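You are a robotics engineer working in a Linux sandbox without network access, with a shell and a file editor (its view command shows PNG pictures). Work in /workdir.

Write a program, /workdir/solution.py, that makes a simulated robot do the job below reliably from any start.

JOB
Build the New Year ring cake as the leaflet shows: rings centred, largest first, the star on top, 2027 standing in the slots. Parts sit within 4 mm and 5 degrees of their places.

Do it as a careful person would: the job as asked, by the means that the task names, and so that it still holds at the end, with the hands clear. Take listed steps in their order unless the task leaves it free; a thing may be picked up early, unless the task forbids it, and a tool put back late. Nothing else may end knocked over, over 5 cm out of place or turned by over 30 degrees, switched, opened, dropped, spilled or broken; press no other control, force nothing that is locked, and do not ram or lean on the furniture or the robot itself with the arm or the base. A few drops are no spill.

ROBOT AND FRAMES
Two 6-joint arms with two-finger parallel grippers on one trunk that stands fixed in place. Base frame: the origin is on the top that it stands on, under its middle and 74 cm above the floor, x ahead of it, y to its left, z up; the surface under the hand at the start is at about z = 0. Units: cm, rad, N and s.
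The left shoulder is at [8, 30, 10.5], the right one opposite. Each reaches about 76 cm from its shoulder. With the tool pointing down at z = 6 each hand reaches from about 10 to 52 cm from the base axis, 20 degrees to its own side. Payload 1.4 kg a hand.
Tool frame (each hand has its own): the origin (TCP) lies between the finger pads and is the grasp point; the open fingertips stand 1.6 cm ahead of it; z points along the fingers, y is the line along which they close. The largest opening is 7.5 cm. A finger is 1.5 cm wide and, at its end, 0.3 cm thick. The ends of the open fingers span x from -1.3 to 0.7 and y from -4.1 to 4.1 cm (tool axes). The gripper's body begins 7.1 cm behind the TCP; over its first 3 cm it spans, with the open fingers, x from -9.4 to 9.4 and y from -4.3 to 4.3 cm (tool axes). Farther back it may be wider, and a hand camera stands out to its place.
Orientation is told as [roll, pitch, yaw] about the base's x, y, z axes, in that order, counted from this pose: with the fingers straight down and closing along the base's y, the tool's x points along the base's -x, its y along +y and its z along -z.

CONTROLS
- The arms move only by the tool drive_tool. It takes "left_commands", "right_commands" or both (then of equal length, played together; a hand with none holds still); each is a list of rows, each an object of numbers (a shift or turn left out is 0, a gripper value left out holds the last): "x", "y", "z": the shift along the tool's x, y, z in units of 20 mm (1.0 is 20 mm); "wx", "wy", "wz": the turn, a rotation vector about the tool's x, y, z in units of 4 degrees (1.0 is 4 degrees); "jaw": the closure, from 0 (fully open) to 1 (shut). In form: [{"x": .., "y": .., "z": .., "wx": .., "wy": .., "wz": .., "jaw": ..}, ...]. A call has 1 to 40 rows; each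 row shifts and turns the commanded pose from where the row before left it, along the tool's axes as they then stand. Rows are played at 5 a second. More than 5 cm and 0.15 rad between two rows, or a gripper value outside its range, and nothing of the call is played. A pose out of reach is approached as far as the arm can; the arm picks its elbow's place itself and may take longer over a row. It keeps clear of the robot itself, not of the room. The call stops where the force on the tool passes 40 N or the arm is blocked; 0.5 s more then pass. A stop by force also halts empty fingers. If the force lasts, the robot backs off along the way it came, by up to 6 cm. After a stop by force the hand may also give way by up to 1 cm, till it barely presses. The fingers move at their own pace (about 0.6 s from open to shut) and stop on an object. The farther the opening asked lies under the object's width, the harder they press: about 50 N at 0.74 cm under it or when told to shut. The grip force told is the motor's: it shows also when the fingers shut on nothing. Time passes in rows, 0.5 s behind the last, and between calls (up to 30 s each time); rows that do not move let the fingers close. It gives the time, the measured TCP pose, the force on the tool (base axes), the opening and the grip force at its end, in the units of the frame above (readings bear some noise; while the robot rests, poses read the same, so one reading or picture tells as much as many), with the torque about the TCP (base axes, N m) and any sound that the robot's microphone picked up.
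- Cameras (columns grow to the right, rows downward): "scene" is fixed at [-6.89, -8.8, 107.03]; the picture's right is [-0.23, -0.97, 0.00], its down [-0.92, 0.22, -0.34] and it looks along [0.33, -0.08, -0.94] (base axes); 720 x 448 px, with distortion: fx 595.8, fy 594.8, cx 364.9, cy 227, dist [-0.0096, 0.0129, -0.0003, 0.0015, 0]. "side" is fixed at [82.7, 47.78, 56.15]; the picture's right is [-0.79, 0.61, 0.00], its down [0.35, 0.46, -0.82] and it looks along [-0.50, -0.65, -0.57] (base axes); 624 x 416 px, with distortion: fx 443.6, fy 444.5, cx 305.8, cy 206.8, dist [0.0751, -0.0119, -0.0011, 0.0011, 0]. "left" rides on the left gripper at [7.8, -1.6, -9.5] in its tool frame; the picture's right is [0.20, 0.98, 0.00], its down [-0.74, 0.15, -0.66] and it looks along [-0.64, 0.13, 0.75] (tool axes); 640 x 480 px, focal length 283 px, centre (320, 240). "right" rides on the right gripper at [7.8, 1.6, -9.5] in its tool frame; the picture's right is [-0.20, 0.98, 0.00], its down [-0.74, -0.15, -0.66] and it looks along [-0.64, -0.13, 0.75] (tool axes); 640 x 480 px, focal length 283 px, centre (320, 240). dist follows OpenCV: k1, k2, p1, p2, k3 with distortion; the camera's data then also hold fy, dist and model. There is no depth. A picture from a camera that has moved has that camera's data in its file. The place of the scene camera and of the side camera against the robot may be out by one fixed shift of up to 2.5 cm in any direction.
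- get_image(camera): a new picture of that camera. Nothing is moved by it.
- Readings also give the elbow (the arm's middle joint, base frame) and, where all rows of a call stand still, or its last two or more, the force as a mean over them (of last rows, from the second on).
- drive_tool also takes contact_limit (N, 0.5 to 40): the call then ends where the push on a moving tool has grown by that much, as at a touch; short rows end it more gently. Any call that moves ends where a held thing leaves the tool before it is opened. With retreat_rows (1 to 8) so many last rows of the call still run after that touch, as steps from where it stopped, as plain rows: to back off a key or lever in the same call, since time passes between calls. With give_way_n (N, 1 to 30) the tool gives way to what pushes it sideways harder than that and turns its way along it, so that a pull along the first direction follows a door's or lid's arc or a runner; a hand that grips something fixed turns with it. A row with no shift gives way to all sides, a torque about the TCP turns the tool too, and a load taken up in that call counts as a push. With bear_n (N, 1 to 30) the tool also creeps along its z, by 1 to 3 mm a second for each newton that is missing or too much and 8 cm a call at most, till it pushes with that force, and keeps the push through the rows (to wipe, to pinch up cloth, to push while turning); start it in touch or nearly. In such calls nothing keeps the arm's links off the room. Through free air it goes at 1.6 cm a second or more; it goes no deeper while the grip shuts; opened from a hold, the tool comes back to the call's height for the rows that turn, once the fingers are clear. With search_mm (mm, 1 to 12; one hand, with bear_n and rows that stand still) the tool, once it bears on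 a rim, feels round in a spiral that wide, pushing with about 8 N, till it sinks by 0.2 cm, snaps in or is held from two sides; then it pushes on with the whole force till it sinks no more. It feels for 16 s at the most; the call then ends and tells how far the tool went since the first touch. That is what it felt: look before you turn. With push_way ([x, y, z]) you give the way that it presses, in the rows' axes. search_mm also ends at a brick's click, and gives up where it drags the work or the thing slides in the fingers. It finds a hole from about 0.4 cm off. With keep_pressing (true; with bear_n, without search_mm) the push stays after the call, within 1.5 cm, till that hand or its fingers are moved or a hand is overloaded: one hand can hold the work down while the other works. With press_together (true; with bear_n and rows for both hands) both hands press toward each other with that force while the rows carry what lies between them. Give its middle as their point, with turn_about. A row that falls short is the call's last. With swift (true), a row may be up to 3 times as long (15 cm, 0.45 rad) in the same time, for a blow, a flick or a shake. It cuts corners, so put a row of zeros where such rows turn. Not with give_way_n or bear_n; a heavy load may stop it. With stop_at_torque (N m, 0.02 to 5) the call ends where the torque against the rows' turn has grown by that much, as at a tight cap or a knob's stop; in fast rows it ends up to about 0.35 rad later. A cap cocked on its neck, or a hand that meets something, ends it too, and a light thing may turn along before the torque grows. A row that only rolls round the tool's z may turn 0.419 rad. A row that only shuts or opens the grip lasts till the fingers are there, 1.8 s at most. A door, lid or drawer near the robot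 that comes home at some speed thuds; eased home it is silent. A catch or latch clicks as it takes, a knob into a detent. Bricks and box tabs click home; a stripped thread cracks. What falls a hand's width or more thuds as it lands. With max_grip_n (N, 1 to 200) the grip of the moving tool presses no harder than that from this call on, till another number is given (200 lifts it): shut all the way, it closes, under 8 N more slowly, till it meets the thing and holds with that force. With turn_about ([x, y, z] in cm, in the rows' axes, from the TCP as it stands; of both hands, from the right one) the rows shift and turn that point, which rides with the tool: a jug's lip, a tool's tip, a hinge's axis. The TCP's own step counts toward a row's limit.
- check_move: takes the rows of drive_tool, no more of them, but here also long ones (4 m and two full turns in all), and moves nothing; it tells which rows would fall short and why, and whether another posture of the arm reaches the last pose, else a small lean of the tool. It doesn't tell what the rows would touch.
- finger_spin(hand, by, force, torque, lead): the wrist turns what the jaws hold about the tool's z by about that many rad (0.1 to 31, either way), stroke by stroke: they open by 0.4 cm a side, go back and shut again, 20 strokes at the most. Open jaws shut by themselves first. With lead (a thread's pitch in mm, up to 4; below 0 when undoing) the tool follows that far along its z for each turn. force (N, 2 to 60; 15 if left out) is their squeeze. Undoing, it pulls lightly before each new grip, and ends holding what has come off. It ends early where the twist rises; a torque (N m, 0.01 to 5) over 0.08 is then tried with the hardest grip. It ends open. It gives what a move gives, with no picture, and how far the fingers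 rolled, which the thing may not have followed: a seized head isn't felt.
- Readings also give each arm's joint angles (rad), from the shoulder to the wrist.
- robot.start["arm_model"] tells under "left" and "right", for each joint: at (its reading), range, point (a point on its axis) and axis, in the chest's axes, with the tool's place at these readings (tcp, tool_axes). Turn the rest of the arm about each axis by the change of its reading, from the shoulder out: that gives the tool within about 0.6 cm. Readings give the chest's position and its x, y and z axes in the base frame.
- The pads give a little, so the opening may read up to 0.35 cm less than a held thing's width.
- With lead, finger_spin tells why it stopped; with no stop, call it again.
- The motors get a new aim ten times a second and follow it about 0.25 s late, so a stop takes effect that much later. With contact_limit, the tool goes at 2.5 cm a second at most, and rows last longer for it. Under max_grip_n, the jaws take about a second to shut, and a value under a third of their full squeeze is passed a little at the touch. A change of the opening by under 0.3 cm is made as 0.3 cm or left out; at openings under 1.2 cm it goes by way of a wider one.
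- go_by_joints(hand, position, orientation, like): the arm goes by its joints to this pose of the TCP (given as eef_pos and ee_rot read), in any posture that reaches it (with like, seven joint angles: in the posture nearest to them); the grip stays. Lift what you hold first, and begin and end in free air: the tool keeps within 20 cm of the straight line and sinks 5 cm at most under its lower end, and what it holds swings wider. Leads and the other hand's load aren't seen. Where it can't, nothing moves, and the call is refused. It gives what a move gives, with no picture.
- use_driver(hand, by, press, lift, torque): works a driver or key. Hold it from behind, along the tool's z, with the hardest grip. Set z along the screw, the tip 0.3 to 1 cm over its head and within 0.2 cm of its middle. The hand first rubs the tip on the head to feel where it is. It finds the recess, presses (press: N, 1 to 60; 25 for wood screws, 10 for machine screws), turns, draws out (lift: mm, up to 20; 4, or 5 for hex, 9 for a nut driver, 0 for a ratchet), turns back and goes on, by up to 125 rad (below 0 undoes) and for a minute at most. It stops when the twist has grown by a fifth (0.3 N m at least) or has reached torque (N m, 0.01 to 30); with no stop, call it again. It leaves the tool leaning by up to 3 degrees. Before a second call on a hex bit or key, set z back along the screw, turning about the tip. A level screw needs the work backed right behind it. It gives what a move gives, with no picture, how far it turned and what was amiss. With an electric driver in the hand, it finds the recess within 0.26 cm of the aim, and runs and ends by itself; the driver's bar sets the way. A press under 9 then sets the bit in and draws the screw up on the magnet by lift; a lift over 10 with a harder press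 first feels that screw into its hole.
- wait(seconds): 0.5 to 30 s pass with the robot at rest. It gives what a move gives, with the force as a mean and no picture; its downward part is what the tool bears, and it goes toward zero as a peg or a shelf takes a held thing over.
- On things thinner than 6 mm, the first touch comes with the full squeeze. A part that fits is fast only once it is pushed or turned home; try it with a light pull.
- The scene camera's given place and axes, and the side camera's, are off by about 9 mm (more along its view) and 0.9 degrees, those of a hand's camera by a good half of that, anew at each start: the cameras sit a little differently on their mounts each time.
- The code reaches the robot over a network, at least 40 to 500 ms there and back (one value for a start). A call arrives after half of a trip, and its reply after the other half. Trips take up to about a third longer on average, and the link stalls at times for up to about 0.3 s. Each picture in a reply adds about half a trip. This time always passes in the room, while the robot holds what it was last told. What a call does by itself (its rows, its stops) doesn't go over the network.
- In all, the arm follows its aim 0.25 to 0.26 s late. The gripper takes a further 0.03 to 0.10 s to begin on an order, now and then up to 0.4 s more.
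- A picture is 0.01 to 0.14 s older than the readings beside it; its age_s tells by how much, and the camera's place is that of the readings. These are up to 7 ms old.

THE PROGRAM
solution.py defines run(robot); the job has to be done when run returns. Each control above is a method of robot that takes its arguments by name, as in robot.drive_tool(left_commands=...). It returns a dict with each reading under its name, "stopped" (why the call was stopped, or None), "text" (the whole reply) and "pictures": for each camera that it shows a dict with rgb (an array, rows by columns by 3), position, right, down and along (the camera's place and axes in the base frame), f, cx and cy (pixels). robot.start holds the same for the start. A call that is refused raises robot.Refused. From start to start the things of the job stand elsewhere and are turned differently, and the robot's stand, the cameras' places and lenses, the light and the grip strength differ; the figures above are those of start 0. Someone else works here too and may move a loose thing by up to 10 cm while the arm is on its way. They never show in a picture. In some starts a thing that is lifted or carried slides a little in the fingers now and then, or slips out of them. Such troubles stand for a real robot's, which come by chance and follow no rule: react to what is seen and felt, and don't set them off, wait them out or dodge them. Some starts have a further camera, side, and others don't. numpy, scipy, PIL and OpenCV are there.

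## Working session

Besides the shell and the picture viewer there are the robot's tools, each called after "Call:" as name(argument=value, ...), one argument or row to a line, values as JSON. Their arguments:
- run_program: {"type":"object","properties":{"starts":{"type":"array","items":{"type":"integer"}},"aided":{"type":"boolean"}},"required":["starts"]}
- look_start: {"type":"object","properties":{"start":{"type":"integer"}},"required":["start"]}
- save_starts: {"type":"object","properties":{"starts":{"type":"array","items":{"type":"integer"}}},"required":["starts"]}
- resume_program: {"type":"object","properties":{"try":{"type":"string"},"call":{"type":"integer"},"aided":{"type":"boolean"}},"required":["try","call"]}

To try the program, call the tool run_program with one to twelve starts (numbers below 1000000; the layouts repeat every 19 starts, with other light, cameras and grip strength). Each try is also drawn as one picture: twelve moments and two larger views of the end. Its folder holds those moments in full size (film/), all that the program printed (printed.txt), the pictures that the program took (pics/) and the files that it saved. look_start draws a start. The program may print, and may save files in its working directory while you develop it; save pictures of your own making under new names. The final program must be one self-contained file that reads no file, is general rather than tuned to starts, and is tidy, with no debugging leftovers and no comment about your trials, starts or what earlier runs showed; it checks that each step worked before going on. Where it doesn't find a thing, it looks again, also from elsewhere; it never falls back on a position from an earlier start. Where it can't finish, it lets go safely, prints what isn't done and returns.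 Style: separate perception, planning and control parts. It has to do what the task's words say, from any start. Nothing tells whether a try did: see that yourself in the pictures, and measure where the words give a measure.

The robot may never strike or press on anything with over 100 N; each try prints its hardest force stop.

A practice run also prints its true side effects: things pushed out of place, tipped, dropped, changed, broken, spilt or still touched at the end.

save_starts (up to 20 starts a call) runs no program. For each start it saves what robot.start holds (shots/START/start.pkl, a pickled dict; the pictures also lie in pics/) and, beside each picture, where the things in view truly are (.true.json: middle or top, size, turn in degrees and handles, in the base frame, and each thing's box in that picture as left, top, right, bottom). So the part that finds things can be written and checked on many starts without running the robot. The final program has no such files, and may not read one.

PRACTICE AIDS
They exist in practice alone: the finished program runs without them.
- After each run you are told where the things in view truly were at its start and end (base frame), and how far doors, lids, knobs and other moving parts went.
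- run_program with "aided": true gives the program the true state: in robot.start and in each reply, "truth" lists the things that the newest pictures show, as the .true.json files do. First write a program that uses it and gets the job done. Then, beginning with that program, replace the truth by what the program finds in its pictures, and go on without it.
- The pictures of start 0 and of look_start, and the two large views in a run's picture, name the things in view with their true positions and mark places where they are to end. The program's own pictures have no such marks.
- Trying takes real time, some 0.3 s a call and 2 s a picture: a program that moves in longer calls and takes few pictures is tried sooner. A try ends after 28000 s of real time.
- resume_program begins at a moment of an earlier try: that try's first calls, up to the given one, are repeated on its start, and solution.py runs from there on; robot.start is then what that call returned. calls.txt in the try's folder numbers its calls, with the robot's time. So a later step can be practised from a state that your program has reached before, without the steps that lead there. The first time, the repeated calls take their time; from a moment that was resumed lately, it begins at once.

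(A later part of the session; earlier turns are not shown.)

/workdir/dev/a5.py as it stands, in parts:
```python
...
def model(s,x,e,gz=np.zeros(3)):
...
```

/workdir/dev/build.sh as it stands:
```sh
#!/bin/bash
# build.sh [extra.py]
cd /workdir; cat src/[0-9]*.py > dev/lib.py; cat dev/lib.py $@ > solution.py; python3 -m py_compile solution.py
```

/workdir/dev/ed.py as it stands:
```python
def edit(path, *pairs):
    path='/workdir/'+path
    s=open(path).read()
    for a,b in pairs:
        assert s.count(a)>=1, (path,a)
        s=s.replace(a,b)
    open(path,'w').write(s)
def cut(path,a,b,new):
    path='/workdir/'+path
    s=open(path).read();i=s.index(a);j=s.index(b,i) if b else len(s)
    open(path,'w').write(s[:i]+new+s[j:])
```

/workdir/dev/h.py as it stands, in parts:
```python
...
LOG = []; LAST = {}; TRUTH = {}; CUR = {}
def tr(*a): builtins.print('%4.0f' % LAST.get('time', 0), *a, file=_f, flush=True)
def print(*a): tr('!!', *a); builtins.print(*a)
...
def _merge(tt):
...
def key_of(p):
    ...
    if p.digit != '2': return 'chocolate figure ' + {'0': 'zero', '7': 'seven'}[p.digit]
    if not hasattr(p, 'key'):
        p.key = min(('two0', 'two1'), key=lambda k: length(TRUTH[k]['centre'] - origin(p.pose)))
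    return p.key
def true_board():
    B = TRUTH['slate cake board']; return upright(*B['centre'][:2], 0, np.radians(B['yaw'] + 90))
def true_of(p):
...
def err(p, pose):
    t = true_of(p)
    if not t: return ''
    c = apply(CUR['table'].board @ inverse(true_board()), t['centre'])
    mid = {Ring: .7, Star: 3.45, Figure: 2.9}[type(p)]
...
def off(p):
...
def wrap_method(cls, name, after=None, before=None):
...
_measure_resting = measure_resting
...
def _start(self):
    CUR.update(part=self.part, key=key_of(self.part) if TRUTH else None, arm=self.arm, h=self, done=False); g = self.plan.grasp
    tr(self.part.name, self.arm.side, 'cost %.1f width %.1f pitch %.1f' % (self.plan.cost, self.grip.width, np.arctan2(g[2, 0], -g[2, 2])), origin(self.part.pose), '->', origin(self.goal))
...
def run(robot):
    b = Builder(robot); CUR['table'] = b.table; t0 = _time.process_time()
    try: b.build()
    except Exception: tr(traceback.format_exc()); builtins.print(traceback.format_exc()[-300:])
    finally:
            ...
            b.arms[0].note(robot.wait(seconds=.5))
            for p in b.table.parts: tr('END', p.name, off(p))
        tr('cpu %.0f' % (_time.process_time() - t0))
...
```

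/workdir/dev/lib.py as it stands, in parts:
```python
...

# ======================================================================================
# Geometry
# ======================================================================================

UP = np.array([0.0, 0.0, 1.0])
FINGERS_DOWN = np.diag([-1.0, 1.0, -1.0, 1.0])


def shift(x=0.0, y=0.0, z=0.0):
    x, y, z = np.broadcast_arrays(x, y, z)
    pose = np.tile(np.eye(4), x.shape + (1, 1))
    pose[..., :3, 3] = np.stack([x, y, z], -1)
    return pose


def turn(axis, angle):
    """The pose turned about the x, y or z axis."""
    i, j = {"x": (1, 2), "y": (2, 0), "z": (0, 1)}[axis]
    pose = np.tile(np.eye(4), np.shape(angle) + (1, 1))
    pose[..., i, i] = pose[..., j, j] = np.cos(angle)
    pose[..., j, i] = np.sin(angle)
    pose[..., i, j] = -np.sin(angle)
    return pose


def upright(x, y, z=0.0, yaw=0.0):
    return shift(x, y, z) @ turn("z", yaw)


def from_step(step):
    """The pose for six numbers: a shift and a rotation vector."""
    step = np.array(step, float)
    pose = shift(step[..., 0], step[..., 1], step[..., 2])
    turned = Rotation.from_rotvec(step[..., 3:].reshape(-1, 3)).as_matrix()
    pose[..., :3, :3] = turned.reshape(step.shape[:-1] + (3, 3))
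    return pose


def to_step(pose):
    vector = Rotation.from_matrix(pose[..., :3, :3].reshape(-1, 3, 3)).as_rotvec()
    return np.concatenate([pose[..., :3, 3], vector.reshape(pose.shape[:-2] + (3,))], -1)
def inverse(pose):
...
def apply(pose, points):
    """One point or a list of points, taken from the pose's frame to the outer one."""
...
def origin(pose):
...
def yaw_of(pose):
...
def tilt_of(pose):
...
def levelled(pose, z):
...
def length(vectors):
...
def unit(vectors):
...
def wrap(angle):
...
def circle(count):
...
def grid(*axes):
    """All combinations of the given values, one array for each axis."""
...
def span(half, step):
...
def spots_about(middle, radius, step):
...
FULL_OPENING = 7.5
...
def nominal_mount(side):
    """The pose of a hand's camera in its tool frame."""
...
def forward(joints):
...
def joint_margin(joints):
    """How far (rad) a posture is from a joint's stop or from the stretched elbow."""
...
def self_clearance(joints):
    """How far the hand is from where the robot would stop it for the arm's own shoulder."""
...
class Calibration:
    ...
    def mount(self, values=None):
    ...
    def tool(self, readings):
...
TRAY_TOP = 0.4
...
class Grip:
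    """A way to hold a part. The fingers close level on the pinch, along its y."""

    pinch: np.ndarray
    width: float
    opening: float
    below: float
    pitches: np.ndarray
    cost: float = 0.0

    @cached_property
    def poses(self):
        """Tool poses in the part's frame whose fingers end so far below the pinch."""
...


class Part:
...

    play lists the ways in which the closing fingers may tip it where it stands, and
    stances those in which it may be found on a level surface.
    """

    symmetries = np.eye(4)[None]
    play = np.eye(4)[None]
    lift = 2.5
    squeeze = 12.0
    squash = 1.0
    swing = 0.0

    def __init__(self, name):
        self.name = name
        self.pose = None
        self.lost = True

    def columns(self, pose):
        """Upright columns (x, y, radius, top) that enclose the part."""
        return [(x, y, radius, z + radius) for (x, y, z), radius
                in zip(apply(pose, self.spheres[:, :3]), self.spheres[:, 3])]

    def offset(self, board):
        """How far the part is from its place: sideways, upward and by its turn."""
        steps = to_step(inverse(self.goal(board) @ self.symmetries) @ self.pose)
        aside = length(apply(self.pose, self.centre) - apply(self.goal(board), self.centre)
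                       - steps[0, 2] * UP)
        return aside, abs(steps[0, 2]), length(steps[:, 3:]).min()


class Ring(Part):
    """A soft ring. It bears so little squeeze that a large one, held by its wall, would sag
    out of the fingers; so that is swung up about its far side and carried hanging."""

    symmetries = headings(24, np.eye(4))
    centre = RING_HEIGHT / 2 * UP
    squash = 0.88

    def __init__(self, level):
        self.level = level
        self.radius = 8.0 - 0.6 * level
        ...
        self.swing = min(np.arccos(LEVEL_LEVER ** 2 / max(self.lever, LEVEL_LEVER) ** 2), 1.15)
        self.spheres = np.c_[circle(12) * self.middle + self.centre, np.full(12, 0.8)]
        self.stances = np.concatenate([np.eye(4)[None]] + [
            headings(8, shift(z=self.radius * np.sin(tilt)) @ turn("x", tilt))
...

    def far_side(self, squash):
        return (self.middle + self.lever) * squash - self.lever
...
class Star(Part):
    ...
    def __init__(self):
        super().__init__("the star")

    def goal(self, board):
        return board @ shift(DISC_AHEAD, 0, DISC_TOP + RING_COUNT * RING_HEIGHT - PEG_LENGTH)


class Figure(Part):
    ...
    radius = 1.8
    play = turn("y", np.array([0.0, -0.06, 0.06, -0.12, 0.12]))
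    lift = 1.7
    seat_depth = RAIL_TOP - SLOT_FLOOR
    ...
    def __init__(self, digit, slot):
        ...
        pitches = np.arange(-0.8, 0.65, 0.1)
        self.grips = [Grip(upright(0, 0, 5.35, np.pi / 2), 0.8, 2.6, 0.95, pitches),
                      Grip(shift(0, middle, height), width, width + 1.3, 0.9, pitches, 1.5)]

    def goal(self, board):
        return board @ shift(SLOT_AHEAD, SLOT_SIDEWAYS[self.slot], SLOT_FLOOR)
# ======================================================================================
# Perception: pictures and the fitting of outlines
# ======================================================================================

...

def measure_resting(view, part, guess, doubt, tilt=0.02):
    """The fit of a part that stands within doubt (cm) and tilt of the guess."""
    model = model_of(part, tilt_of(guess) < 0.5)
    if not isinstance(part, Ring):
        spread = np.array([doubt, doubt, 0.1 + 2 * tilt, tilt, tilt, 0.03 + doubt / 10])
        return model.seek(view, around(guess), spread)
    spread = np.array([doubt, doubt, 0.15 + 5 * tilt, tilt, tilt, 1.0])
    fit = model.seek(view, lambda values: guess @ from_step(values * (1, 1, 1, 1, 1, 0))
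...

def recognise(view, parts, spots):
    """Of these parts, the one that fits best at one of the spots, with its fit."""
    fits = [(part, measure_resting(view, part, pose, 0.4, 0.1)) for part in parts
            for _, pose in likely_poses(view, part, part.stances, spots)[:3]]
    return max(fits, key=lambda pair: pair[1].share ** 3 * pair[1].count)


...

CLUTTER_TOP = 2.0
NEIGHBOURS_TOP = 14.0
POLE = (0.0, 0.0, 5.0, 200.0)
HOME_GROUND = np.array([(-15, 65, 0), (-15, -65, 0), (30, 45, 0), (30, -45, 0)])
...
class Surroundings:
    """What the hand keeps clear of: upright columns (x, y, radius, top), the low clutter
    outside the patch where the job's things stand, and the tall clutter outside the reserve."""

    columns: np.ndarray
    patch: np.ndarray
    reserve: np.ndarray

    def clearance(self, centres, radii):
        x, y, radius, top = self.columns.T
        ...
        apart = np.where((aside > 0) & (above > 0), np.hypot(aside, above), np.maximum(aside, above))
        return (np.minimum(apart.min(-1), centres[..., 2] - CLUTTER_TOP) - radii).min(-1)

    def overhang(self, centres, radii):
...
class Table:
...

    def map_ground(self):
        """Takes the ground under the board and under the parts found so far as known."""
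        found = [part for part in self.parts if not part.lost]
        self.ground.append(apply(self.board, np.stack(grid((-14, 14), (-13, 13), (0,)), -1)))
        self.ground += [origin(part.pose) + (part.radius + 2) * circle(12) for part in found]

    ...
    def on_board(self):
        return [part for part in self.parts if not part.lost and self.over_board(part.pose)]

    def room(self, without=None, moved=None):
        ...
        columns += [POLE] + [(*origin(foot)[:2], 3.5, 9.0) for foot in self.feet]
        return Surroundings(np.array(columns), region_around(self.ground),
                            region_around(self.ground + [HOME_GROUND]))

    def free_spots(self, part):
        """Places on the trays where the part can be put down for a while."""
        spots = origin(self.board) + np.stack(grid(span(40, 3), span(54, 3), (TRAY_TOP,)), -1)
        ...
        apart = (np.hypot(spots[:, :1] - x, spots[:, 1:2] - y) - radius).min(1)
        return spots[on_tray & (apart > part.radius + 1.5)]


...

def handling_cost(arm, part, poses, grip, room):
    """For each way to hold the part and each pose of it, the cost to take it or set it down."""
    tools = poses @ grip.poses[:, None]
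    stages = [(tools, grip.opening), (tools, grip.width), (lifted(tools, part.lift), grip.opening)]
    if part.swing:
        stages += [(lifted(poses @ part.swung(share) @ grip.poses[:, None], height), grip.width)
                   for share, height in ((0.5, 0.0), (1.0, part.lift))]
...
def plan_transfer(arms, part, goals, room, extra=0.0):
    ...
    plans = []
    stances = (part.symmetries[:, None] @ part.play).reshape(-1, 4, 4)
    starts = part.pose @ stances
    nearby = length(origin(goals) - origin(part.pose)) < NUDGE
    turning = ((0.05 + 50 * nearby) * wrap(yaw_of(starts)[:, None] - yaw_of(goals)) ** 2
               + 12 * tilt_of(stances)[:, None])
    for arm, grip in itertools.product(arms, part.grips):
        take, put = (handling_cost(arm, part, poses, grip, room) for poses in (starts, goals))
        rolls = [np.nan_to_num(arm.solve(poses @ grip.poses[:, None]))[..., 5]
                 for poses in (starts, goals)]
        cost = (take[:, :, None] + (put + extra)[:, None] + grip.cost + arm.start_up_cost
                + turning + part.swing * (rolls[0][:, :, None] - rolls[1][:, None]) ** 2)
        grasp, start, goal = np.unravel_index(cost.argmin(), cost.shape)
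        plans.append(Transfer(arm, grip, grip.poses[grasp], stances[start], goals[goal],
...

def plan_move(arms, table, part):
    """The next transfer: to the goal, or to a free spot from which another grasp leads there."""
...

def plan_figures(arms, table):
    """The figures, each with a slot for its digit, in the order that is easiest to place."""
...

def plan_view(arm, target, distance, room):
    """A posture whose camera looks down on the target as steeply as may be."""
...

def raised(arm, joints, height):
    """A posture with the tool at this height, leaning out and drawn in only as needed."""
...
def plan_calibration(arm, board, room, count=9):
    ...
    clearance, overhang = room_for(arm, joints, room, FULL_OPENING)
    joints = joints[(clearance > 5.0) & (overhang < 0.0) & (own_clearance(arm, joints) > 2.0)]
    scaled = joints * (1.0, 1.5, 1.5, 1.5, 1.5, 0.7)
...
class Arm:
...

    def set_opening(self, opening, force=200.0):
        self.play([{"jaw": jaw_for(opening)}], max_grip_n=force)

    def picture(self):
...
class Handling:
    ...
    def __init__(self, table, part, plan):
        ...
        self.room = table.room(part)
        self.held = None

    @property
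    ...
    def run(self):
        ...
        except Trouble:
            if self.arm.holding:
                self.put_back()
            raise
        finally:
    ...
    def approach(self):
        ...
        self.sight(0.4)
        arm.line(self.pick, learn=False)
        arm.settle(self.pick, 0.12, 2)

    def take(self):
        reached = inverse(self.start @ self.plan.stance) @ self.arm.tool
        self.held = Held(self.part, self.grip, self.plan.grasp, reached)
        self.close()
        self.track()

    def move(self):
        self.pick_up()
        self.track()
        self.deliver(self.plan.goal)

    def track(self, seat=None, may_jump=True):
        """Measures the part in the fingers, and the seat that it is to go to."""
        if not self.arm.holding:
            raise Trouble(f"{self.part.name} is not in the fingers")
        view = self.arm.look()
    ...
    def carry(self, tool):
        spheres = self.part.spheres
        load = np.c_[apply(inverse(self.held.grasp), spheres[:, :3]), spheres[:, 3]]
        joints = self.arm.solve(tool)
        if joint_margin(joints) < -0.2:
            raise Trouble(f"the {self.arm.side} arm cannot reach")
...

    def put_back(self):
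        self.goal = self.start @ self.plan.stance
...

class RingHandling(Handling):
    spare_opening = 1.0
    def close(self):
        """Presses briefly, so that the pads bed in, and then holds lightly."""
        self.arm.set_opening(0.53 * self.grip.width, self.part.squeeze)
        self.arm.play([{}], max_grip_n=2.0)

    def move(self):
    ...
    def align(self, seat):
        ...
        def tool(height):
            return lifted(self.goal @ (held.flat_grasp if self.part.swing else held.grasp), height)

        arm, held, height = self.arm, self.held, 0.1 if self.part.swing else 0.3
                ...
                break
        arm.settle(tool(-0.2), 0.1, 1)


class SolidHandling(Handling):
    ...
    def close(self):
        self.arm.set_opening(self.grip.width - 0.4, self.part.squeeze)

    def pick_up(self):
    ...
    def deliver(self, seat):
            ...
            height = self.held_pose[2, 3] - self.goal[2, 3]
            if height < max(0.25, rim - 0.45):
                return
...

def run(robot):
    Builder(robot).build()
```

View /workdir/v/a.png

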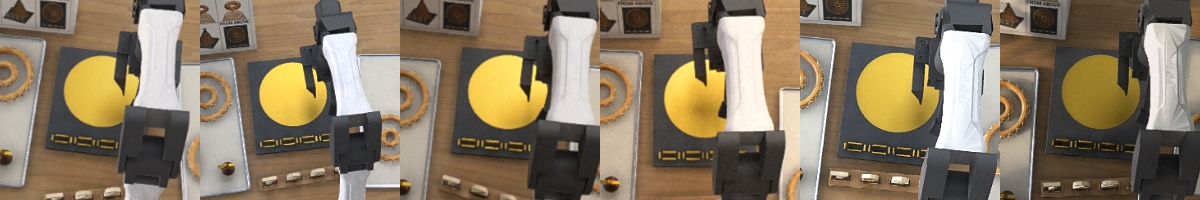

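```bash
cd /workdir/dev; cat > /tmp/e.py <<'E'
import sys; sys.path.insert(0,'/workdir/dev')
from ed import *
# ---------------- parts
edit('src/30_parts.py',
('''    """A way to hold a part. The fingers close level on the pinch, along its y."""
''','''    """A way to hold a part. The fingers close level on the pinch, along its y.

    play lists the angles by which they may tip the part as they close.
    """
'''),
('''    cost: float = 0.0

''','''    cost: float = 0.0
    play: tuple = (0.0,)

'''),
('''    play lists the ways in which the closing fingers may tip it where it stands, and
    stances those in which it may be found on a level surface.
''','''    stances lists the ways in which it may be found on a level surface.
'''),
('''    play = np.eye(4)[None]
''',''),
('''    play = turn("y", np.array([0.0, -0.06, 0.06, -0.12, 0.12]))
''',''),
('''    squash = 1.0
    swing = 0.0
''','''    squash = 1.0
    swing = 0.0
    aim = 0.3
'''),
('''        self.lost = True

''','''        self.lost = True
        self.moves = 0
        self.nudges = 0

    def usable_grips(self):
        return self.grips if tilt_of(self.pose) < 0.35 else [self.lying_grip()]

    def grip_from_above(self, point, across, width, below):
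        """A grip at this point of the part as it lies, closing along the given line."""
        pinch = shift(*point)
        ahead = unit(np.cross(across, self.pose[2, :3]))
        pinch[:3, :3] = np.transpose([ahead, across, np.cross(ahead, across)])
        return Grip(pinch, width, width + 1.5, below, span(0.8, 0.1))

    def body(self, pose):
        """Spheres (x, y, z, radius) that enclose the part."""
        return np.c_[apply(pose, self.spheres[:, :3]), self.spheres[:, 3]]

'''),
('''        return [(x, y, radius, z + radius) for (x, y, z), radius
                in zip(apply(pose, self.spheres[:, :3]), self.spheres[:, 3])]
''','''        return [(x, y, radius, z + radius) for x, y, z, radius in self.body(pose)]
'''),
('''    squash = 0.88

''','''    squash = 0.88
    aim = 0.2

'''),
('''        self.spheres = np.c_[circle(12) * self.middle + self.centre, np.full(12, 0.8)]
''','''        crest = circle(int(6 * self.middle)) * self.middle + self.centre
        self.spheres = np.c_[crest, np.full(len(crest), 0.8)]
'''),
('''    def far_side(''','''    def usable_grips(self):
        return self.grips

    def far_side('''),
('''        super().__init__("the star")

''','''        super().__init__("the star")

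    def lying_grip(self):
        return self.grip_from_above(1.65 * UP, unit(np.cross(UP, self.pose[2, :3])), 3.4, 0.6)

'''),
('''2.6, 0.95, pitches),''','''2.6, 0.95, pitches,
                           play=(0.0, -0.06, 0.06, -0.12, 0.12)),'''),
('''pitches, 1.5)]

''','''pitches, 1.5)]

    def lying_grip(self):
        height, middle, width = self.WIDEST[self.digit]
        return self.grip_from_above((0, middle, height), np.array([0.0, 1.0, 0.0]), width, 0.3)

'''),
)
edit('src/48_parts_seen.py',
('''        spread = np.array([doubt, doubt, 0.1 + 2 * tilt, tilt, tilt, 0.03 + doubt / 10])
        return model.seek(view, around(guess), spread)
''','''        foot = shift(*origin(guess))
        spread = np.array([doubt, doubt, 0.06 + 4 * tilt, tilt, tilt, 0.03 + doubt / 10])
        return model.seek(view, lambda values: foot @ from_step(values) @ inverse(foot) @ guess,
                          spread)
'''),
('''def recognise(view, parts, spots):
    """Of these parts, the one that fits best at one of the spots, with its fit."""
    fits = [(part, measure_resting(view, part, pose, 0.4, 0.1)) for part in parts
            for _, pose in likely_poses(view, part, part.stances, spots)[:3]]
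    return max(fits, key=lambda pair: pair[1].share ** 3 * pair[1].count)
''','''def mistaken(view, part, pose, others):
    """Whether one of the other rings looks, from the view, like this part at this pose."""
    def looks(ring, at):
        ray = apply(at, ring.centre) - view.eye
        return np.r_[unit(ray), 2 * ring.radius / length(ray)] * length(origin(pose) - view.eye)

    return isinstance(part, Ring) and any(length(looks(part, pose) - looks(other, other.pose)) < 0.8
                                          for other in others if isinstance(other, Ring))


def recognise(view, parts, spots, others):
    """Of these parts, the one that fits best at one of the spots, and its pose; or None."""
    fits = [(part, measure_resting(view, part, pose, 0.4, 0.1)) for part in parts
            for _, pose in likely_poses(view, part, part.stances, spots)[:3]]
    fits = [(fit.share ** 3 * fit.count, part, fit.pose) for part, fit in fits if fit.share > 0.68
            and fit.count > 50 and not mistaken(view, part, fit.pose, others)]
    return max(fits, key=lambda found: found[0])[1:] if fits else None
'''))
# ---------------- planning
edit('src/60_plan.py',
('''    outside the patch where the job's things stand, and the tall clutter outside the reserve."""

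    columns: np.ndarray
''','''    outside the patch where the job's things stand, and the tall clutter outside the reserve.
    The fingertips, which reach in between the parts, keep clear of their spheres."""

    columns: np.ndarray
    spheres: np.ndarray
    floor: float
'''),
('''        return (np.minimum(apart.min(-1), centres[..., 2] - CLUTTER_TOP) - radii).min(-1)
''','''        floor = self.floor + np.minimum(1.2 * radii, CLUTTER_TOP)
        return (np.minimum(apart.min(-1), centres[..., 2] - floor) - radii).min(-1)

    def fingertip_clearance(self, tools, opening):
        tips = apply(tools, [(0.0, sign * (opening / 2 + 0.15), 1.3) for sign in (-1, 1)])
        near = self.spheres[length(self.spheres[:, :3] - tips.reshape(-1, 3).mean(0)) < 14]
        apart = length(tips[..., None, :] - near[:, :3]) - near[:, 3] - 0.45
        return apart.min((-1, -2), initial=np.inf)
'''),
('''CLUTTER_TOP = 2.0
''','''CLUTTER_TOP = 2.0
UNSEEN_PARTS_TOP = 7.5
'''),
('''        return Surroundings(np.array(columns), region_around(self.ground),
                            region_around(self.ground + [HOME_GROUND]))
''','''        spheres = np.vstack([np.zeros((0, 4))] + [part.body(pose) for part, pose in poses.items()])
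        unseen = any(part.pose is None for part in self.parts)
        return Surroundings(np.array(columns), spheres, unseen * (UNSEEN_PARTS_TOP - CLUTTER_TOP),
                            region_around(self.ground), region_around(self.ground + [HOME_GROUND]))

    def covering(self, part, pose, above):
        """The other parts that lie on this one, or would if it had this pose."""
        def covers(other):
            apart = other.body(other.pose)[:, None] - part.body(pose) * (1, 1, 1, -1)
            near = length(apart[..., :2]) < apart[..., 3] - 0.3
            return near.any() and apart[..., 2][near].mean() > above

        return [other for other in self.known() if other is not part and covers(other)]

    def next_to_move(self, part):
        """The part itself, or what has to be cleared away before it can go to its place."""
        blocking = self.covering(part, part.pose, 0.6)
        if isinstance(part, Ring):
            blocking += self.covering(part, part.goal(self.board), -0.6)
        for _ in self.parts:
            if blocking:
                part = max(blocking, key=lambda other: other.body(other.pose)[:, 2].mean())
                blocking = self.covering(part, part.pose, 0.6)
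        return part

    def search_spots(self, middle, radius):
        """Where a part may rest near this place: on the ground or on top of the rings."""
        spots = spots_about(np.r_[middle[:2], 0.6], radius, 0.45)
        stack = [ring for ring in self.on_board() if isinstance(ring, Ring)]
        if stack and length((origin(stack[-1].pose) - middle)[:2]) < radius + 4:
            spots = np.vstack([spots, spots_about(origin(stack[-1].pose) + RING_HEIGHT * UP,
                                                  stack[-1].radius, 0.3)])
        return spots
'''),
('''        found = [part for part in self.parts if not part.lost]
''',''),
('''circle(12) for part in found]''','''circle(12)
                        for part in self.known()]'''),
('''    def map_ground(self):''','''    def known(self):
        return [part for part in self.parts if not part.lost]

    def map_ground(self):'''),
('''        return [part for part in self.parts if not part.lost and self.over_board(part.pose)]''',
'''        return [part for part in self.known() if self.over_board(part.pose)]'''),
('''    def free_spots(self, part):
        """Places on the trays where the part can be put down for a while."""''','''    def stops(self, part):
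        """Poses on the trays in which the part can be put down for a while."""'''),
('''        return spots[on_tray & (apart > part.radius + 1.5)]
''','''        spots = spots[on_tray & (apart > part.radius + 1.5)]
        spots = spots[::1 + len(spots) // 20]
        return (shift(*spots.T)[:, None] @ Ring.symmetries[::2]).reshape(-1, 4, 4)
'''),
('''def handling_cost(arm, part, poses, grip, room):
    """For each way to hold the part and each pose of it, the cost to take it or set it down."""
    tools = poses @ grip.poses[:, None]
''','''def handling_cost(arm, part, poses, grip, room, grasps=None):
    """For each way to hold the part and each pose of it, the cost to take it or set it down."""
    grasps = (grip.poses if grasps is None else grasps)[:, None]
    tools = poses @ grasps
'''),
('''part.swung(share) @ grip.poses[:, None], height)''','''part.swung(share) @ grasps, height)'''),
('''    stances = (part.symmetries[:, None] @ part.play).reshape(-1, 4, 4)
    starts = part.pose @ stances
    nearby = length(origin(goals) - origin(part.pose)) < NUDGE
    turning = ((0.05 + 50 * nearby) * wrap(yaw_of(starts)[:, None] - yaw_of(goals)) ** 2
               + 12 * tilt_of(stances)[:, None])
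    for arm, grip in itertools.product(arms, part.grips):
        take, put = (handling_cost(arm, part, poses, grip, room) for poses in (starts, goals))
''','''    nearby = length(origin(goals) - origin(part.pose)) < NUDGE
    for arm, grip in itertools.product(arms, part.usable_grips()):
        stances = (part.symmetries[:, None] @ turn("y", np.array(grip.play))).reshape(-1, 4, 4)
        starts = part.pose @ stances
        turning = ((0.05 + 50 * nearby) * wrap(yaw_of(starts)[:, None] - yaw_of(goals)) ** 2
                   + 12 * tilt_of(stances)[:, None])
        take, put = (handling_cost(arm, part, poses, grip, room) for poses in (starts, goals))
        gaps = room.fingertip_clearance(starts @ grip.poses[:, None], grip.opening)
        take += 20 * np.maximum(0.3 - gaps, 0)
'''),
)
cut('src/60_plan.py','def plan_move(','def plan_figures','''def plan_move(arms, table, part, aside=False):
    """The next transfer: to the goal, or to a stop from which another grasp leads there."""
    room, stops = table.room(part), table.stops(part)
    goals = part.goal(table.board) @ part.symmetries
    direct = plan_transfer(arms, part, goals, room)
    direct.cost += np.inf if aside else 0.0
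    if direct.cost < REGRASP_COST or not len(stops):
        return direct
    onward = np.min([(handling_cost(arm, part, stops, grip, room) + grip.cost + arm.start_up_cost
                      + handling_cost(arm, part, goals, grip, room).min(1, keepdims=True)).min(0)
                     for arm, grip in itertools.product(arms, part.grips)], 0)
    staged = plan_transfer(arms, part, stops, room, np.minimum(onward, 50.0) + REGRASP_COST)
    return min(direct, staged, key=lambda plan: plan.cost)


''')
cut('src/60_plan.py','def plan_view(','def raised(','''def plan_view(arm, target, bearing, room):
    """The cost and the posture for a clear, slanting view of the target. The camera stands
    beyond it as seen from the arm's foot, or round it by the bearing."""
    tools = aiming(arm, target, *grid((19.0, 23.0, 28.0, 34.0), span(3.0, 0.25),
                                      np.arange(-1.0, 0.45, 0.15), span(0.6, 0.3)))
    outward = target - origin(arm.foot)
    wanted = apply(turn("z", np.arctan2(outward[1], outward[0]) + bearing), (0.57, 0.0, 0.82))
    rays = origin(tools @ arm.calibration.mount()) - target
    sight = room.clearance(target + rays[:, None] * np.linspace(0.35, 0.9, 6)[:, None], 0.0)
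    cost = (posture_cost(arm, tools, room, FULL_OPENING) + 10 * length(unit(rays) - wanted) ** 2
            + 0.1 * length(rays) + 2 * np.maximum(2.0 - sight, 0) + arm.start_up_cost)
    joints = arm.solve(tools)
    usable = np.isfinite(cost)
    cost[usable] += 3 * np.maximum(4.0 - room_for(arm, joints[usable], room, FULL_OPENING)[0], 0)
    return cost.min(), joints[cost.argmin()]


def peaks(spots, scores, count):
    """The best few spots that lie well apart."""
    for _ in range(count):
        best = spots[scores.argmax()]
        scores = np.where(length(spots - best) < 8.0, -np.inf, scores)
        yield best


''')
edit('src/60_plan.py',('(clearance > 5.0) &','(clearance > 4.0) &'))
# ---------------- arm
edit('src/70_arm.py',
('''    def set_opening(self, opening, force=200.0):
        self.play([{"jaw": jaw_for(opening)}], max_grip_n=force)
''','''    def grip(self, opening, force):
        self.holding = True
        self.play([{"jaw": jaw_for(opening)}], max_grip_n=force)

    def release(self, opening):
        self.holding = False
        self.play([{"jaw": jaw_for(opening)}], max_grip_n=200.0)
'''))
# ---------------- handling
edit('src/75_handling.py',
('''        self.held = None
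''','''        self.held = Held(part, plan.grip, plan.grasp, plan.grasp)
        self.lifted = False
'''),
('''            if self.arm.holding:
                self.put_back()
''','''            if self.lifted and self.gripping():
                self.set_aside()
'''),
('''        arm.line(self.pick, learn=False)
        arm.settle(self.pick, 0.12, 2)
''','''        arm.line(lifted(self.pick, 0.35), learn=False)
        arm.settle(lifted(self.pick, 0.35), 0.12, 2)
        arm.lower(self.pick)
'''),
('''        reached = inverse(self.start @ self.plan.stance) @ self.arm.tool
        self.held = Held(self.part, self.grip, self.plan.grasp, reached)
        self.close()
        self.track()

    def move(self):
        self.pick_up()
''','''        """Closes the fingers; where the hold is shallow, once more from lower down."""
        for last_try in (False, True):
            self.close()
            reached = inverse(self.start @ self.plan.stance) @ self.arm.tool
            self.held = Held(self.part, self.grip, self.plan.grasp, reached)
            self.track()
            rise = self.held.values[2]
            if last_try or rise > -0.3:
                return
            self.arm.release(self.grip.opening)
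            self.arm.lower(lifted(self.arm.tool, max(rise, -0.6)))

    def move(self):
        self.lifted = True
        self.pick_up()
'''),
('''        if not self.arm.holding:
            raise Trouble(f"{self.part.name} is not in''','''        if not self.gripping():
            raise Trouble(f"{self.part.name} is not in'''),
('''        spheres = self.part.spheres
        load = np.c_[apply(inverse(self.held.grasp), spheres[:, :3]), spheres[:, 3]]
        joints = self.arm.solve(tool)
''','''        load = self.part.body(inverse(self.held.grasp))[::1 + len(self.part.spheres) // 16]
        joints = self.arm.solve(tool)
'''),
('''        self.arm.set_opening(0.53 * self.grip.width, self.part.squeeze)
        self.arm.play([{}], max_grip_n=2.0)
''','''        arm = self.arm
        arm.grip(0.0, self.part.squeeze)
        arm.play([{}], max_grip_n=2.5)
        if arm.grip_force > 9.0 or arm.opening < 0.72 * self.grip.width:
            raise Trouble(f"the fingers did not close well on {self.part.name}")

    def gripping(self):
        return self.arm.holding and self.arm.opening > 0.55 * self.grip.width
'''),
('''        self.arm.set_opening(self.grip.width - 0.4, self.part.squeeze)
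''','''        self.arm.grip(self.grip.width - 0.4, self.part.squeeze)

    def gripping(self):
        return self.arm.holding and self.arm.grip_force > 1.0
'''),
('''            return lifted(self.goal @ (held.flat_grasp if self.part.swing else held.grasp), height)
''','''            return lifted(self.goal @ held.flat_grasp, height)
'''),
('''        arm.settle(tool(-0.2), 0.1, 1)
''','''        arm.lower(tool(-0.15))
'''),
('''            if height < max(0.25, rim - 0.45):''','''            if height < max(0.25, rim - 0.45) or not self.table.over_board(seat):'''),
)
cut('src/75_handling.py','    def put_back','class RingHandling','''    def set_aside(self):
        """Puts the part down on a tray, to be taken anew."""
        stops = self.table.stops(self.part)
        if tilt_of(self.start) < 0.2 and length(origin(self.start) - origin(self.goal)) > NUDGE:
            stops = np.concatenate([stops, [self.start @ self.plan.stance]])
        cost = (handling_cost(self.arm, self.part, stops, self.grip, self.room,
                              self.held.grasp[None])[0]
                + 0.03 * length(origin(stops) - origin(self.held_pose)))
        if np.isfinite(cost).any():
            self.goal = stops[cost.argmin()]
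            self.arm.line(lifted(self.arm.tool, 1.5))
            self.deliver(self.goal)

    def let_go(self):
        arm, part = self.arm, self.part
        if self.lifted:
            part.lost = not self.gripping()
            self.start = levelled(self.held_pose, TRAY_TOP if part.lost else self.goal[2, 3])
            part.pose = self.start
        opening = min(self.grip.width + self.spare_opening, FULL_OPENING)
        arm.release(opening)
        above = lifted(arm.tool, part.lift)
        arm.line(above)
        arm.line(standing_back(arm, above, self.room, opening), speed=3.0)


''')
open('/workdir/src/80_builder.py','w').write('''# ======================================================================================
# Control: looking for things
# ======================================================================================


class Scout:
    """Finds the board and the parts: roughly from afar, then exactly with a hand's camera."""

    LOOKOUT = np.array([0.0, -0.35, 1.55, 0.85, np.pi / 2, 0.0])

    def __init__(self, robot, arms, table):
        self.robot, self.arms, self.table = robot, arms, table
        self.corrections = {camera: np.eye(4) for camera in ("scene", "side")
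                            if camera in robot.start["pictures"]}

    def park(self, but=None):
        for arm in self.arms:
            if arm is not but and length(arm.joints - arm.parked) > 0.3:
                arm.go(arm.parked, self.table.room())

    def make_ready(self, arm):
        """Clears the table for this arm; tells whether it had to be calibrated first."""
        self.park(but=arm)
        fresh = arm.start_up_cost > 0
        if fresh:
            arm.calibrate(self.table)
        return fresh

    def overviews(self):
        """Views of the whole table: by the fixed cameras, then by the raised hands."""
        for camera, correction in self.corrections.items():
            self.park()
            picture = self.robot.get_image(camera=camera)["pictures"][camera]
            yield camera, fixed_view(picture, correction)
        for arm in self.arms:
            self.park(but=arm)
            arm.go(self.LOOKOUT, self.table.room())
            yield arm.side, arm.look()

    def survey(self):
        table = self.table
        for camera, view in itertools.chain(self.overviews(), self.overviews()):
            if (seen := find_board(view)) is not None:
                break
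        else:
            raise Trouble("the board is nowhere to be seen")
        table.board = levelled(seen, 0.0)
        view.pose = table.board @ inverse(seen) @ view.pose
        if camera in self.corrections:
            self.corrections[camera] = table.board @ inverse(seen)
        spots = spots_about(origin(table.board) + TRAY_TOP * UP, 60.0, 0.35)
        for ring in table.rings:
            scores = spot_ring(view, ring, spots)
            if scores.max() > 0.88:
                ring.pose = shift(*spots[scores > scores.max() - 0.02].mean(0))
                ring.lost = False
        table.map_ground()
        for part in table.parts:
            self.find(part, [(camera, view)])
        table.map_ground()
        table.map_trays()

    def hints(self, part, views):
        """Places where the part may be, the likeliest first."""
        table = self.table
        if part.pose is not None:
            yield origin(part.pose)
        spots = spots_about(WORKPLACE + TRAY_TOP * UP, REACH, 0.4)
        astray = np.maximum(outside(region_around(table.ground), spots), 0)
        spots, astray = spots[astray < 20], astray[astray < 20]
        for _, view in itertools.chain(views, self.overviews()):
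            if isinstance(part, Ring):
                scores = spot_ring(view, part, spots)
            else:
                scores = spot_solids(view, spots)
                for other in table.known():
                    if not isinstance(other, Ring):
                        scores[length((spots - origin(other.pose))[:, :2]) < 3.5] = 0.0
            yield from peaks(spots, scores - 0.015 * astray, 1 if isinstance(part, Ring) else 3)

    def find(self, part, views=()):
        if not part.lost:
            return
        for spot in self.hints(part, views):
            for bearing in (0.0, 1.3, -1.3):
                view = self.look_at(spot, bearing)
                if view is not None:
                    self.examine(view, spot)
                if not part.lost:
                    return
        raise Trouble(f"{part.name} is nowhere to be seen")

    def look_at(self, target, bearing):
        """A close view of the target, or None if it is out of reach."""
        room = self.table.room()
        (cost, joints), arm = min(((plan_view(arm, target, bearing, room), arm)
                                   for arm in self.arms), key=lambda plan: plan[0][0])
        if not np.isfinite(cost):
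            return None
        if self.make_ready(arm):
            return self.look_at(target, bearing)
        arm.go(joints, room)
        return arm.look()

    def examine(self, view, spot):
        """Takes note of all the lost parts that the view shows near the spot."""
        table = self.table
        for _ in table.parts:
            for part in table.known():
                if not isinstance(part, Ring):
                    hide_part(view, part, part.pose)
            lost = {part.name: part for part in table.parts if part.lost}
            found = recognise(view, lost.values(), table.search_spots(spot, 11.0), table.known())
            if found is None:
                return
            part, pose = found
            part.pose, part.lost = straightened(pose), False


# ======================================================================================
# Control: the job
# ======================================================================================


class Builder:
    MOVES_PER_PART = 12
    TROUBLES = 25

    def __init__(self, robot):
        self.robot = robot
        self.arms = [Arm(robot, "right"), Arm(robot, "left")]
        self.table = Table([arm.foot for arm in self.arms])
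        self.scout = Scout(robot, self.arms, self.table)
        self.figures = []

    def build(self):
        for arm in self.arms:
            arm.wake()
        self.scout.survey()
        for _ in range(self.TROUBLES):
            try:
                while (part := self.next_part()) is not None:
                    self.advance(part)
                return
            except (Trouble, self.robot.Refused) as trouble:
                print(trouble)

    def in_place(self, part):
        if part.lost:
            return False
        aside, up, turned_by = part.offset(self.table.board)
        return aside < (part.aim if part.nudges < 2 else 0.36) and up < 0.4 and turned_by < 0.07

    def next_part(self):
        """The first part, in the leaflet's order, that is not in its place."""
        table = self.table
        for part in [*table.rings, table.star]:
            if not self.in_place(part):
                return part
        if not self.figures:
            for figure, slot in plan_figures(self.arms, table):
                figure.slot = slot
                self.figures.append(figure)
        return next((figure for figure in self.figures if not self.in_place(figure)), None)

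    def advance(self, part):
        """Takes one step toward putting the part in its place."""
        table = self.table
        for other in table.parts:
            if other.lost:
                return self.scout.find(other)
        first = table.next_to_move(part)
        plan = plan_move(self.arms, table, first, aside=first is not part)
        if not np.isfinite(plan.cost):
            raise Trouble(f"{first.name} is out of reach")
        if self.scout.make_ready(plan.arm):
            return
        first.moves += 1
        if first.moves > self.MOVES_PER_PART:
            raise Trouble(f"{first.name} does not get to its place")
        first.nudges += length(origin(plan.goal) - origin(first.pose)) < NUDGE
        (RingHandling if isinstance(first, Ring) else SolidHandling)(table, first, plan).run()


def run(robot):
    builder = Builder(robot)
    builder.build()
    builder.scout.park()
''')
edit('src/75_handling.py',('''    def move(self):
        if length(origin(self.goal) - origin(self.start)) < NUDGE:
''','''    def move(self):
        if length(origin(self.goal) - origin(self.start)) < NUDGE and tilt_of(self.start) < 0.1:
            self.lifted = True
'''))
edit('dev/h.py',("    try: b.build()\n","    try: b.build(); b.scout.park()\n"),
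("            for p in b.table.parts: tr('END', p.name, off(p))","            _pair(b.table)\n            for p in b.table.parts: tr('END', p.name, off(p))"),
("""    if not hasattr(p, 'key'):
        p.key = min(('two0', 'two1'), key=lambda k: length(TRUTH[k]['centre'] - origin(p.pose)))
    return p.key
""","""    at = CUR.get('at') if CUR.get('part') is p else None
    at = p.pose if at is None else at
    return min(('two0', 'two1'), key=lambda k: length(TRUTH[k]['centre'] - apply(at, p.centre)) if k in TRUTH and at is not None else 99)
def _pair(table): CUR['at'] = None
"""),
("    if not t: return ''\n    c = ","    CUR['at'] = pose if CUR.get('part') is p else CUR.get('at'); t = true_of(p)\n    if isinstance(p, Figure) and p.digit == '2' and TRUTH: t = min((TRUTH[k] for k in ('two0', 'two1') if k in TRUTH), key=lambda t: length(t['centre'] - apply(pose, p.centre)))\n    if not t: return ''\n    c = "),
("    CUR.update(part=self.part, key","    CUR['at'] = None; CUR.update(part=self.part, key"),
("""def measure_resting(view, part, guess, doubt, tilt=0.02):
    f = _measure_resting(view, part, guess, doubt, tilt)
""","""def measure_resting(view, part, guess, doubt, tilt=0.02):
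    f = _measure_resting(view, part, guess, doubt, tilt)
    if CUR.get('tag') == 'examine': CUR.setdefault('fits', []).append('%s %.2f/%d' % (part.name[-4:], f.share, f.count)); return f
"""),
("def run(robot):","""_recognise = recognise
def recognise(*a):
    r = _recognise(*a); fits = CUR.pop('fits', [])
    if fits: tr('    #%d recognise' % (len(LOG) - 1), *((r[0].name, origin(r[1]), 'Y%d' % np.degrees(yaw_of(r[1])), err(*r)) if r else ()), '|', *fits)
    return r
wrap_method(Scout, 'examine')
wrap_method(Scout, 'look_at', before=lambda self, t, b: tr('look_at', t, b))
_fixed_view = fixed_view
def fixed_view(pic, c):
    v = _fixed_view(pic, c); LOG.append(dict(tag='scene', pic=dict(pic, rgb=cv2.imencode('.png', pic['rgb'])[1]), truth=dict(TRUTH), cam=v.pose)); return v
def run(robot):"""),
("CUR['table'] = b.table; t0","CUR['table'] = b.table; _merge(robot.start.get('truth', [])); t0"))
E
python3 /tmp/e.py; cat > g4.py <<'E'
def build(self):
    for arm in self.arms: arm.wake()
    self.scout.survey()
    for p in self.table.parts: tr('S', p.name, err(p, p.pose))
Builder.build = build
E
./build.sh dev/h.py dev/g4.py; python3 - <<'E'
from lib import *
for q in ([0,-.35,1.55,.85,np.pi/2,0],[2.15,.2,1.3,1.4,np.pi/2,0]):
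    t=forward(np.array(q));print(origin(t),t[:3,2],origin(t@nominal_mount('right')),(t@nominal_mount('right'))[:3,2],joint_margin(np.array(q)),self_clearance(np.array(q)))
E
```

```text
[32.90290684  0.         34.78546792] [ 0.88736237  0.         -0.46107269] [20.92096546  1.6        32.22117838] [ 0.96561101 -0.13322313  0.22326438] 0.686 19.499789668883064
[-17.91831135  27.39673534  19.70696726] [-0.13095495  0.20022747 -0.97095817] [-13.87442622  18.29058247  27.01637715] [-0.32914022  0.74664192 -0.5780939 ] 0.13600000000000012 11.571423452882982
```

```bash
cd /workdir/dev; python3 - <<'E'
from ed import *
edit('src/60_plan.py',('(0.57, 0.0, 0.82)','(-0.57, 0.0, 0.82)'),('''The camera stands
    beyond it as seen from the arm's foot, or round it by the bearing."""''','''The camera stands
    on the arm's side of it, or round it by the bearing."""'''),('np.arange(-1.0, 0.45, 0.15)','np.arange(-0.6, 0.65, 0.15)'))
edit('src/80_builder.py',('[0.0, -0.35, 1.55, 0.85,','[0.0, -0.05, 1.5, 1.45,'))
E
./build.sh dev/h.py dev/g4.py
```

```text
(no output)
```

Call:
run_program(
  starts=[8,11,15],
  aided=true,
)

```text
start 8: the program ran to its end; ended at 154 s after 43 calls; force stops 0; side effects: none; picture: runs/029_start8/film.png
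truly, at the start (base frame, cm): slate cake board middle [42.4, -21.4, 1.0], turned -88.0 degrees; almond ring middle [23.8, 13.2, 1.1], turned -88.0 degrees; almond ring middle [44.6, -55.4, 1.1], turned -88.0 degrees; almond ring middle [40.5, 2.4, 1.1], turned -88.0 degrees; almond ring middle [30.7, -43.5, 1.1], turned -88.0 degrees; almond ring middle [25.7, -58.4, 1.1], turned -88.0 degrees; almond ring middle [42.9, 17.3, 1.1], turned -88.0 degrees; almond ring middle [23.8, 13.2, 1.1], turned -88.0 degrees; almond ring middle [44.6, -55.4, 1.1], turned -88.0 degrees; almond ring middle [40.5, 2.4, 1.1], turned -88.0 degrees; almond ring middle [30.7, -43.5, 1.1], turned -88.0 degrees; chocolate star topper middle [20.7, -1.9, 3.9], turned -88.0 degrees; chocolate figure two middle [21.6, -17.9, 3.7], turned -100.0 degrees; chocolate figure zero middle [19.5, -29.7, 3.7], turned -100.0 degrees; chocolate figure two middle [20.5, -23.8, 3.7], turned -100.0 degrees; chocolate figure seven middle [22.7, -12.1, 3.7], turned -100.0 degrees
truly, at the end (base frame, cm): slate cake board middle [42.4, -21.4, 1.0], turned -88.0 degrees; almond ring middle [23.8, 13.2, 1.1], turned -88.0 degrees; almond ring middle [44.6, -55.4, 1.1], turned -88.0 degrees; almond ring middle [40.5, 2.4, 1.1], turned -88.0 degrees; almond ring middle [30.7, -43.5, 1.1], turned -88.0 degrees; almond ring middle [25.7, -58.4, 1.1], turned -88.0 degrees; almond ring middle [42.9, 17.3, 1.1], turned -88.0 degrees; almond ring middle [23.8, 13.2, 1.1], turned -88.0 degrees; almond ring middle [44.6, -55.4, 1.1], turned -88.0 degrees; almond ring middle [40.5, 2.4, 1.1], turned -88.0 degrees; almond ring middle [30.7, -43.5, 1.1], turned -88.0 degrees; chocolate star topper middle [20.7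, -1.9, 3.9], turned -88.0 degrees; chocolate figure two middle [21.6, -17.9, 3.7], turned -100.0 degrees; chocolate figure zero middle [19.5, -29.7, 3.7], turned -100.0 degrees; chocolate figure two middle [20.5, -23.8, 3.7], turned -100.0 degrees; chocolate figure seven middle [22.7, -12.1, 3.7], turned -100.0 degrees

start 11: the program ran to its end; ended at 99 s after 32 calls; force stops 0; side effects: none; picture: runs/029_start11/film.png
truly, at the start (base frame, cm): slate cake board middle [38.2, 4.7, 1.0], turned -90.0 degrees; almond ring middle [24.3, 38.9, 1.1], turned -92.0 degrees; almond ring middle [43.5, -35.8, 1.1], turned -100.0 degrees; almond ring middle [40.3, 26.9, 1.1], turned -92.0 degrees; almond ring middle [32.3, -21.2, 1.1], turned -100.0 degrees; almond ring middle [24.4, -34.7, 1.1], turned -100.0 degrees; almond ring middle [43.7, 41.6, 1.1], turned -92.0 degrees; almond ring middle [24.3, 38.9, 1.1], turned -92.0 degrees; almond ring middle [43.5, -35.8, 1.1], turned -100.0 degrees; almond ring middle [40.3, 26.9, 1.1], turned -92.0 degrees; almond ring middle [32.3, -21.2, 1.1], turned -100.0 degrees; chocolate star topper middle [20.2, 24.0, 3.9], turned -92.0 degrees; chocolate figure two middle [15.8, 6.6, 3.7], turned -116.0 degrees; chocolate figure zero middle [10.6, -4.3, 3.7], turned -116.0 degrees; chocolate figure two middle [13.2, 1.2, 3.7], turned -116.0 degrees; chocolate figure seven middle [18.4, 11.9, 3.7], turned -116.0 degrees
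truly, at the end (base frame, cm): slate cake board middle [38.2, 4.7, 1.0], turned -90.0 degrees; almond ring middle [24.3, 38.9, 1.1], turned -92.0 degrees; almond ring middle [43.5, -35.8, 1.1], turned -100.0 degrees; almond ring middle [40.3, 26.9, 1.1], turned -92.0 degrees; almond ring middle [32.3, -21.2, 1.1], turned -100.0 degrees; almond ring middle [24.4, -34.7, 1.1], turned -100.0 degrees; almond ring middle [43.7, 41.6, 1.1], turned -92.0 degrees; almond ring middle [24.3, 38.9, 1.1], turned -92.0 degrees; almond ring middle [43.5, -35.8, 1.1], turned -100.0 degrees; almond ring middle [40.3, 26.9, 1.1], turned -92.0 degrees; almond ring middle [32.3, -21.2, 1.1], turned -100.0 degrees; chocolate star topper middle [20.2, 24.0, 3.9], turned -92.0 degrees; chocolate figure two middle [15.8, 6.6, 3.7], turned -116.0 degrees; chocolate figure zero middle [10.6, -4.3, 3.7], turned -116.0 degrees; chocolate figure two middle [13.2, 1.2, 3.7], turned -116.0 degrees; chocolate figure seven middle [18.4, 11.9, 3.7], turned -116.0 degrees

start 15: the program ran to its end; ended at 101 s after 34 calls; force stops 0; side effects: none; picture: runs/029_start15/film.png
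truly, at the start (base frame, cm): slate cake board middle [36.5, -26.0, 1.0], turned -90.0 degrees; almond ring middle [24.3, 8.5, 1.1], turned -92.0 degrees; almond ring middle [31.6, -62.2, 1.1], turned -91.0 degrees; almond ring middle [40.2, -3.7, 1.1], turned -92.0 degrees; almond ring middle [18.4, -49.3, 1.1], turned -91.0 degrees; almond ring middle [12.6, -63.9, 1.1], turned -91.0 degrees; almond ring middle [43.7, 11.0, 1.1], turned -92.0 degrees; almond ring middle [24.3, 8.5, 1.1], turned -92.0 degrees; almond ring middle [31.6, -62.2, 1.1], turned -91.0 degrees; almond ring middle [40.2, -3.7, 1.1], turned -92.0 degrees; almond ring middle [18.4, -49.3, 1.1], turned -91.0 degrees; chocolate star topper middle [20.0, -6.4, 3.9], turned -92.0 degrees; chocolate figure two middle [15.9, -22.8, 3.7], turned -87.0 degrees; chocolate figure zero middle [16.5, -34.8, 3.7], turned -87.0 degrees; chocolate figure two middle [16.2, -28.8, 3.7], turned -87.0 degrees; chocolate figure seven middle [15.7, -16.9, 3.7], turned -87.0 degrees
truly, at the end (base frame, cm): slate cake board middle [36.5, -26.0, 1.0], turned -90.0 degrees; almond ring middle [24.3, 8.5, 1.1], turned -92.0 degrees; almond ring middle [31.6, -62.2, 1.1], turned -91.0 degrees; almond ring middle [40.2, -3.7, 1.1], turned -92.0 degrees; almond ring middle [18.4, -49.3, 1.1], turned -91.0 degrees; almond ring middle [12.6, -63.9, 1.1], turned -91.0 degrees; almond ring middle [43.7, 11.0, 1.1], turned -92.0 degrees; almond ring middle [24.3, 8.5, 1.1], turned -92.0 degrees; almond ring middle [31.6, -62.2, 1.1], turned -91.0 degrees; almond ring middle [40.2, -3.7, 1.1], turned -92.0 degrees; almond ring middle [18.4, -49.3, 1.1], turned -91.0 degrees; chocolate star topper middle [20.0, -6.4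, 3.9], turned -92.0 degrees; chocolate figure two middle [15.9, -22.8, 3.7], turned -87.0 degrees; chocolate figure zero middle [16.5, -34.8, 3.7], turned -87.0 degrees; chocolate figure two middle [16.2, -28.8, 3.7], turned -87.0 degrees; chocolate figure seven middle [15.7, -16.9, 3.7], turned -87.0 degrees
```

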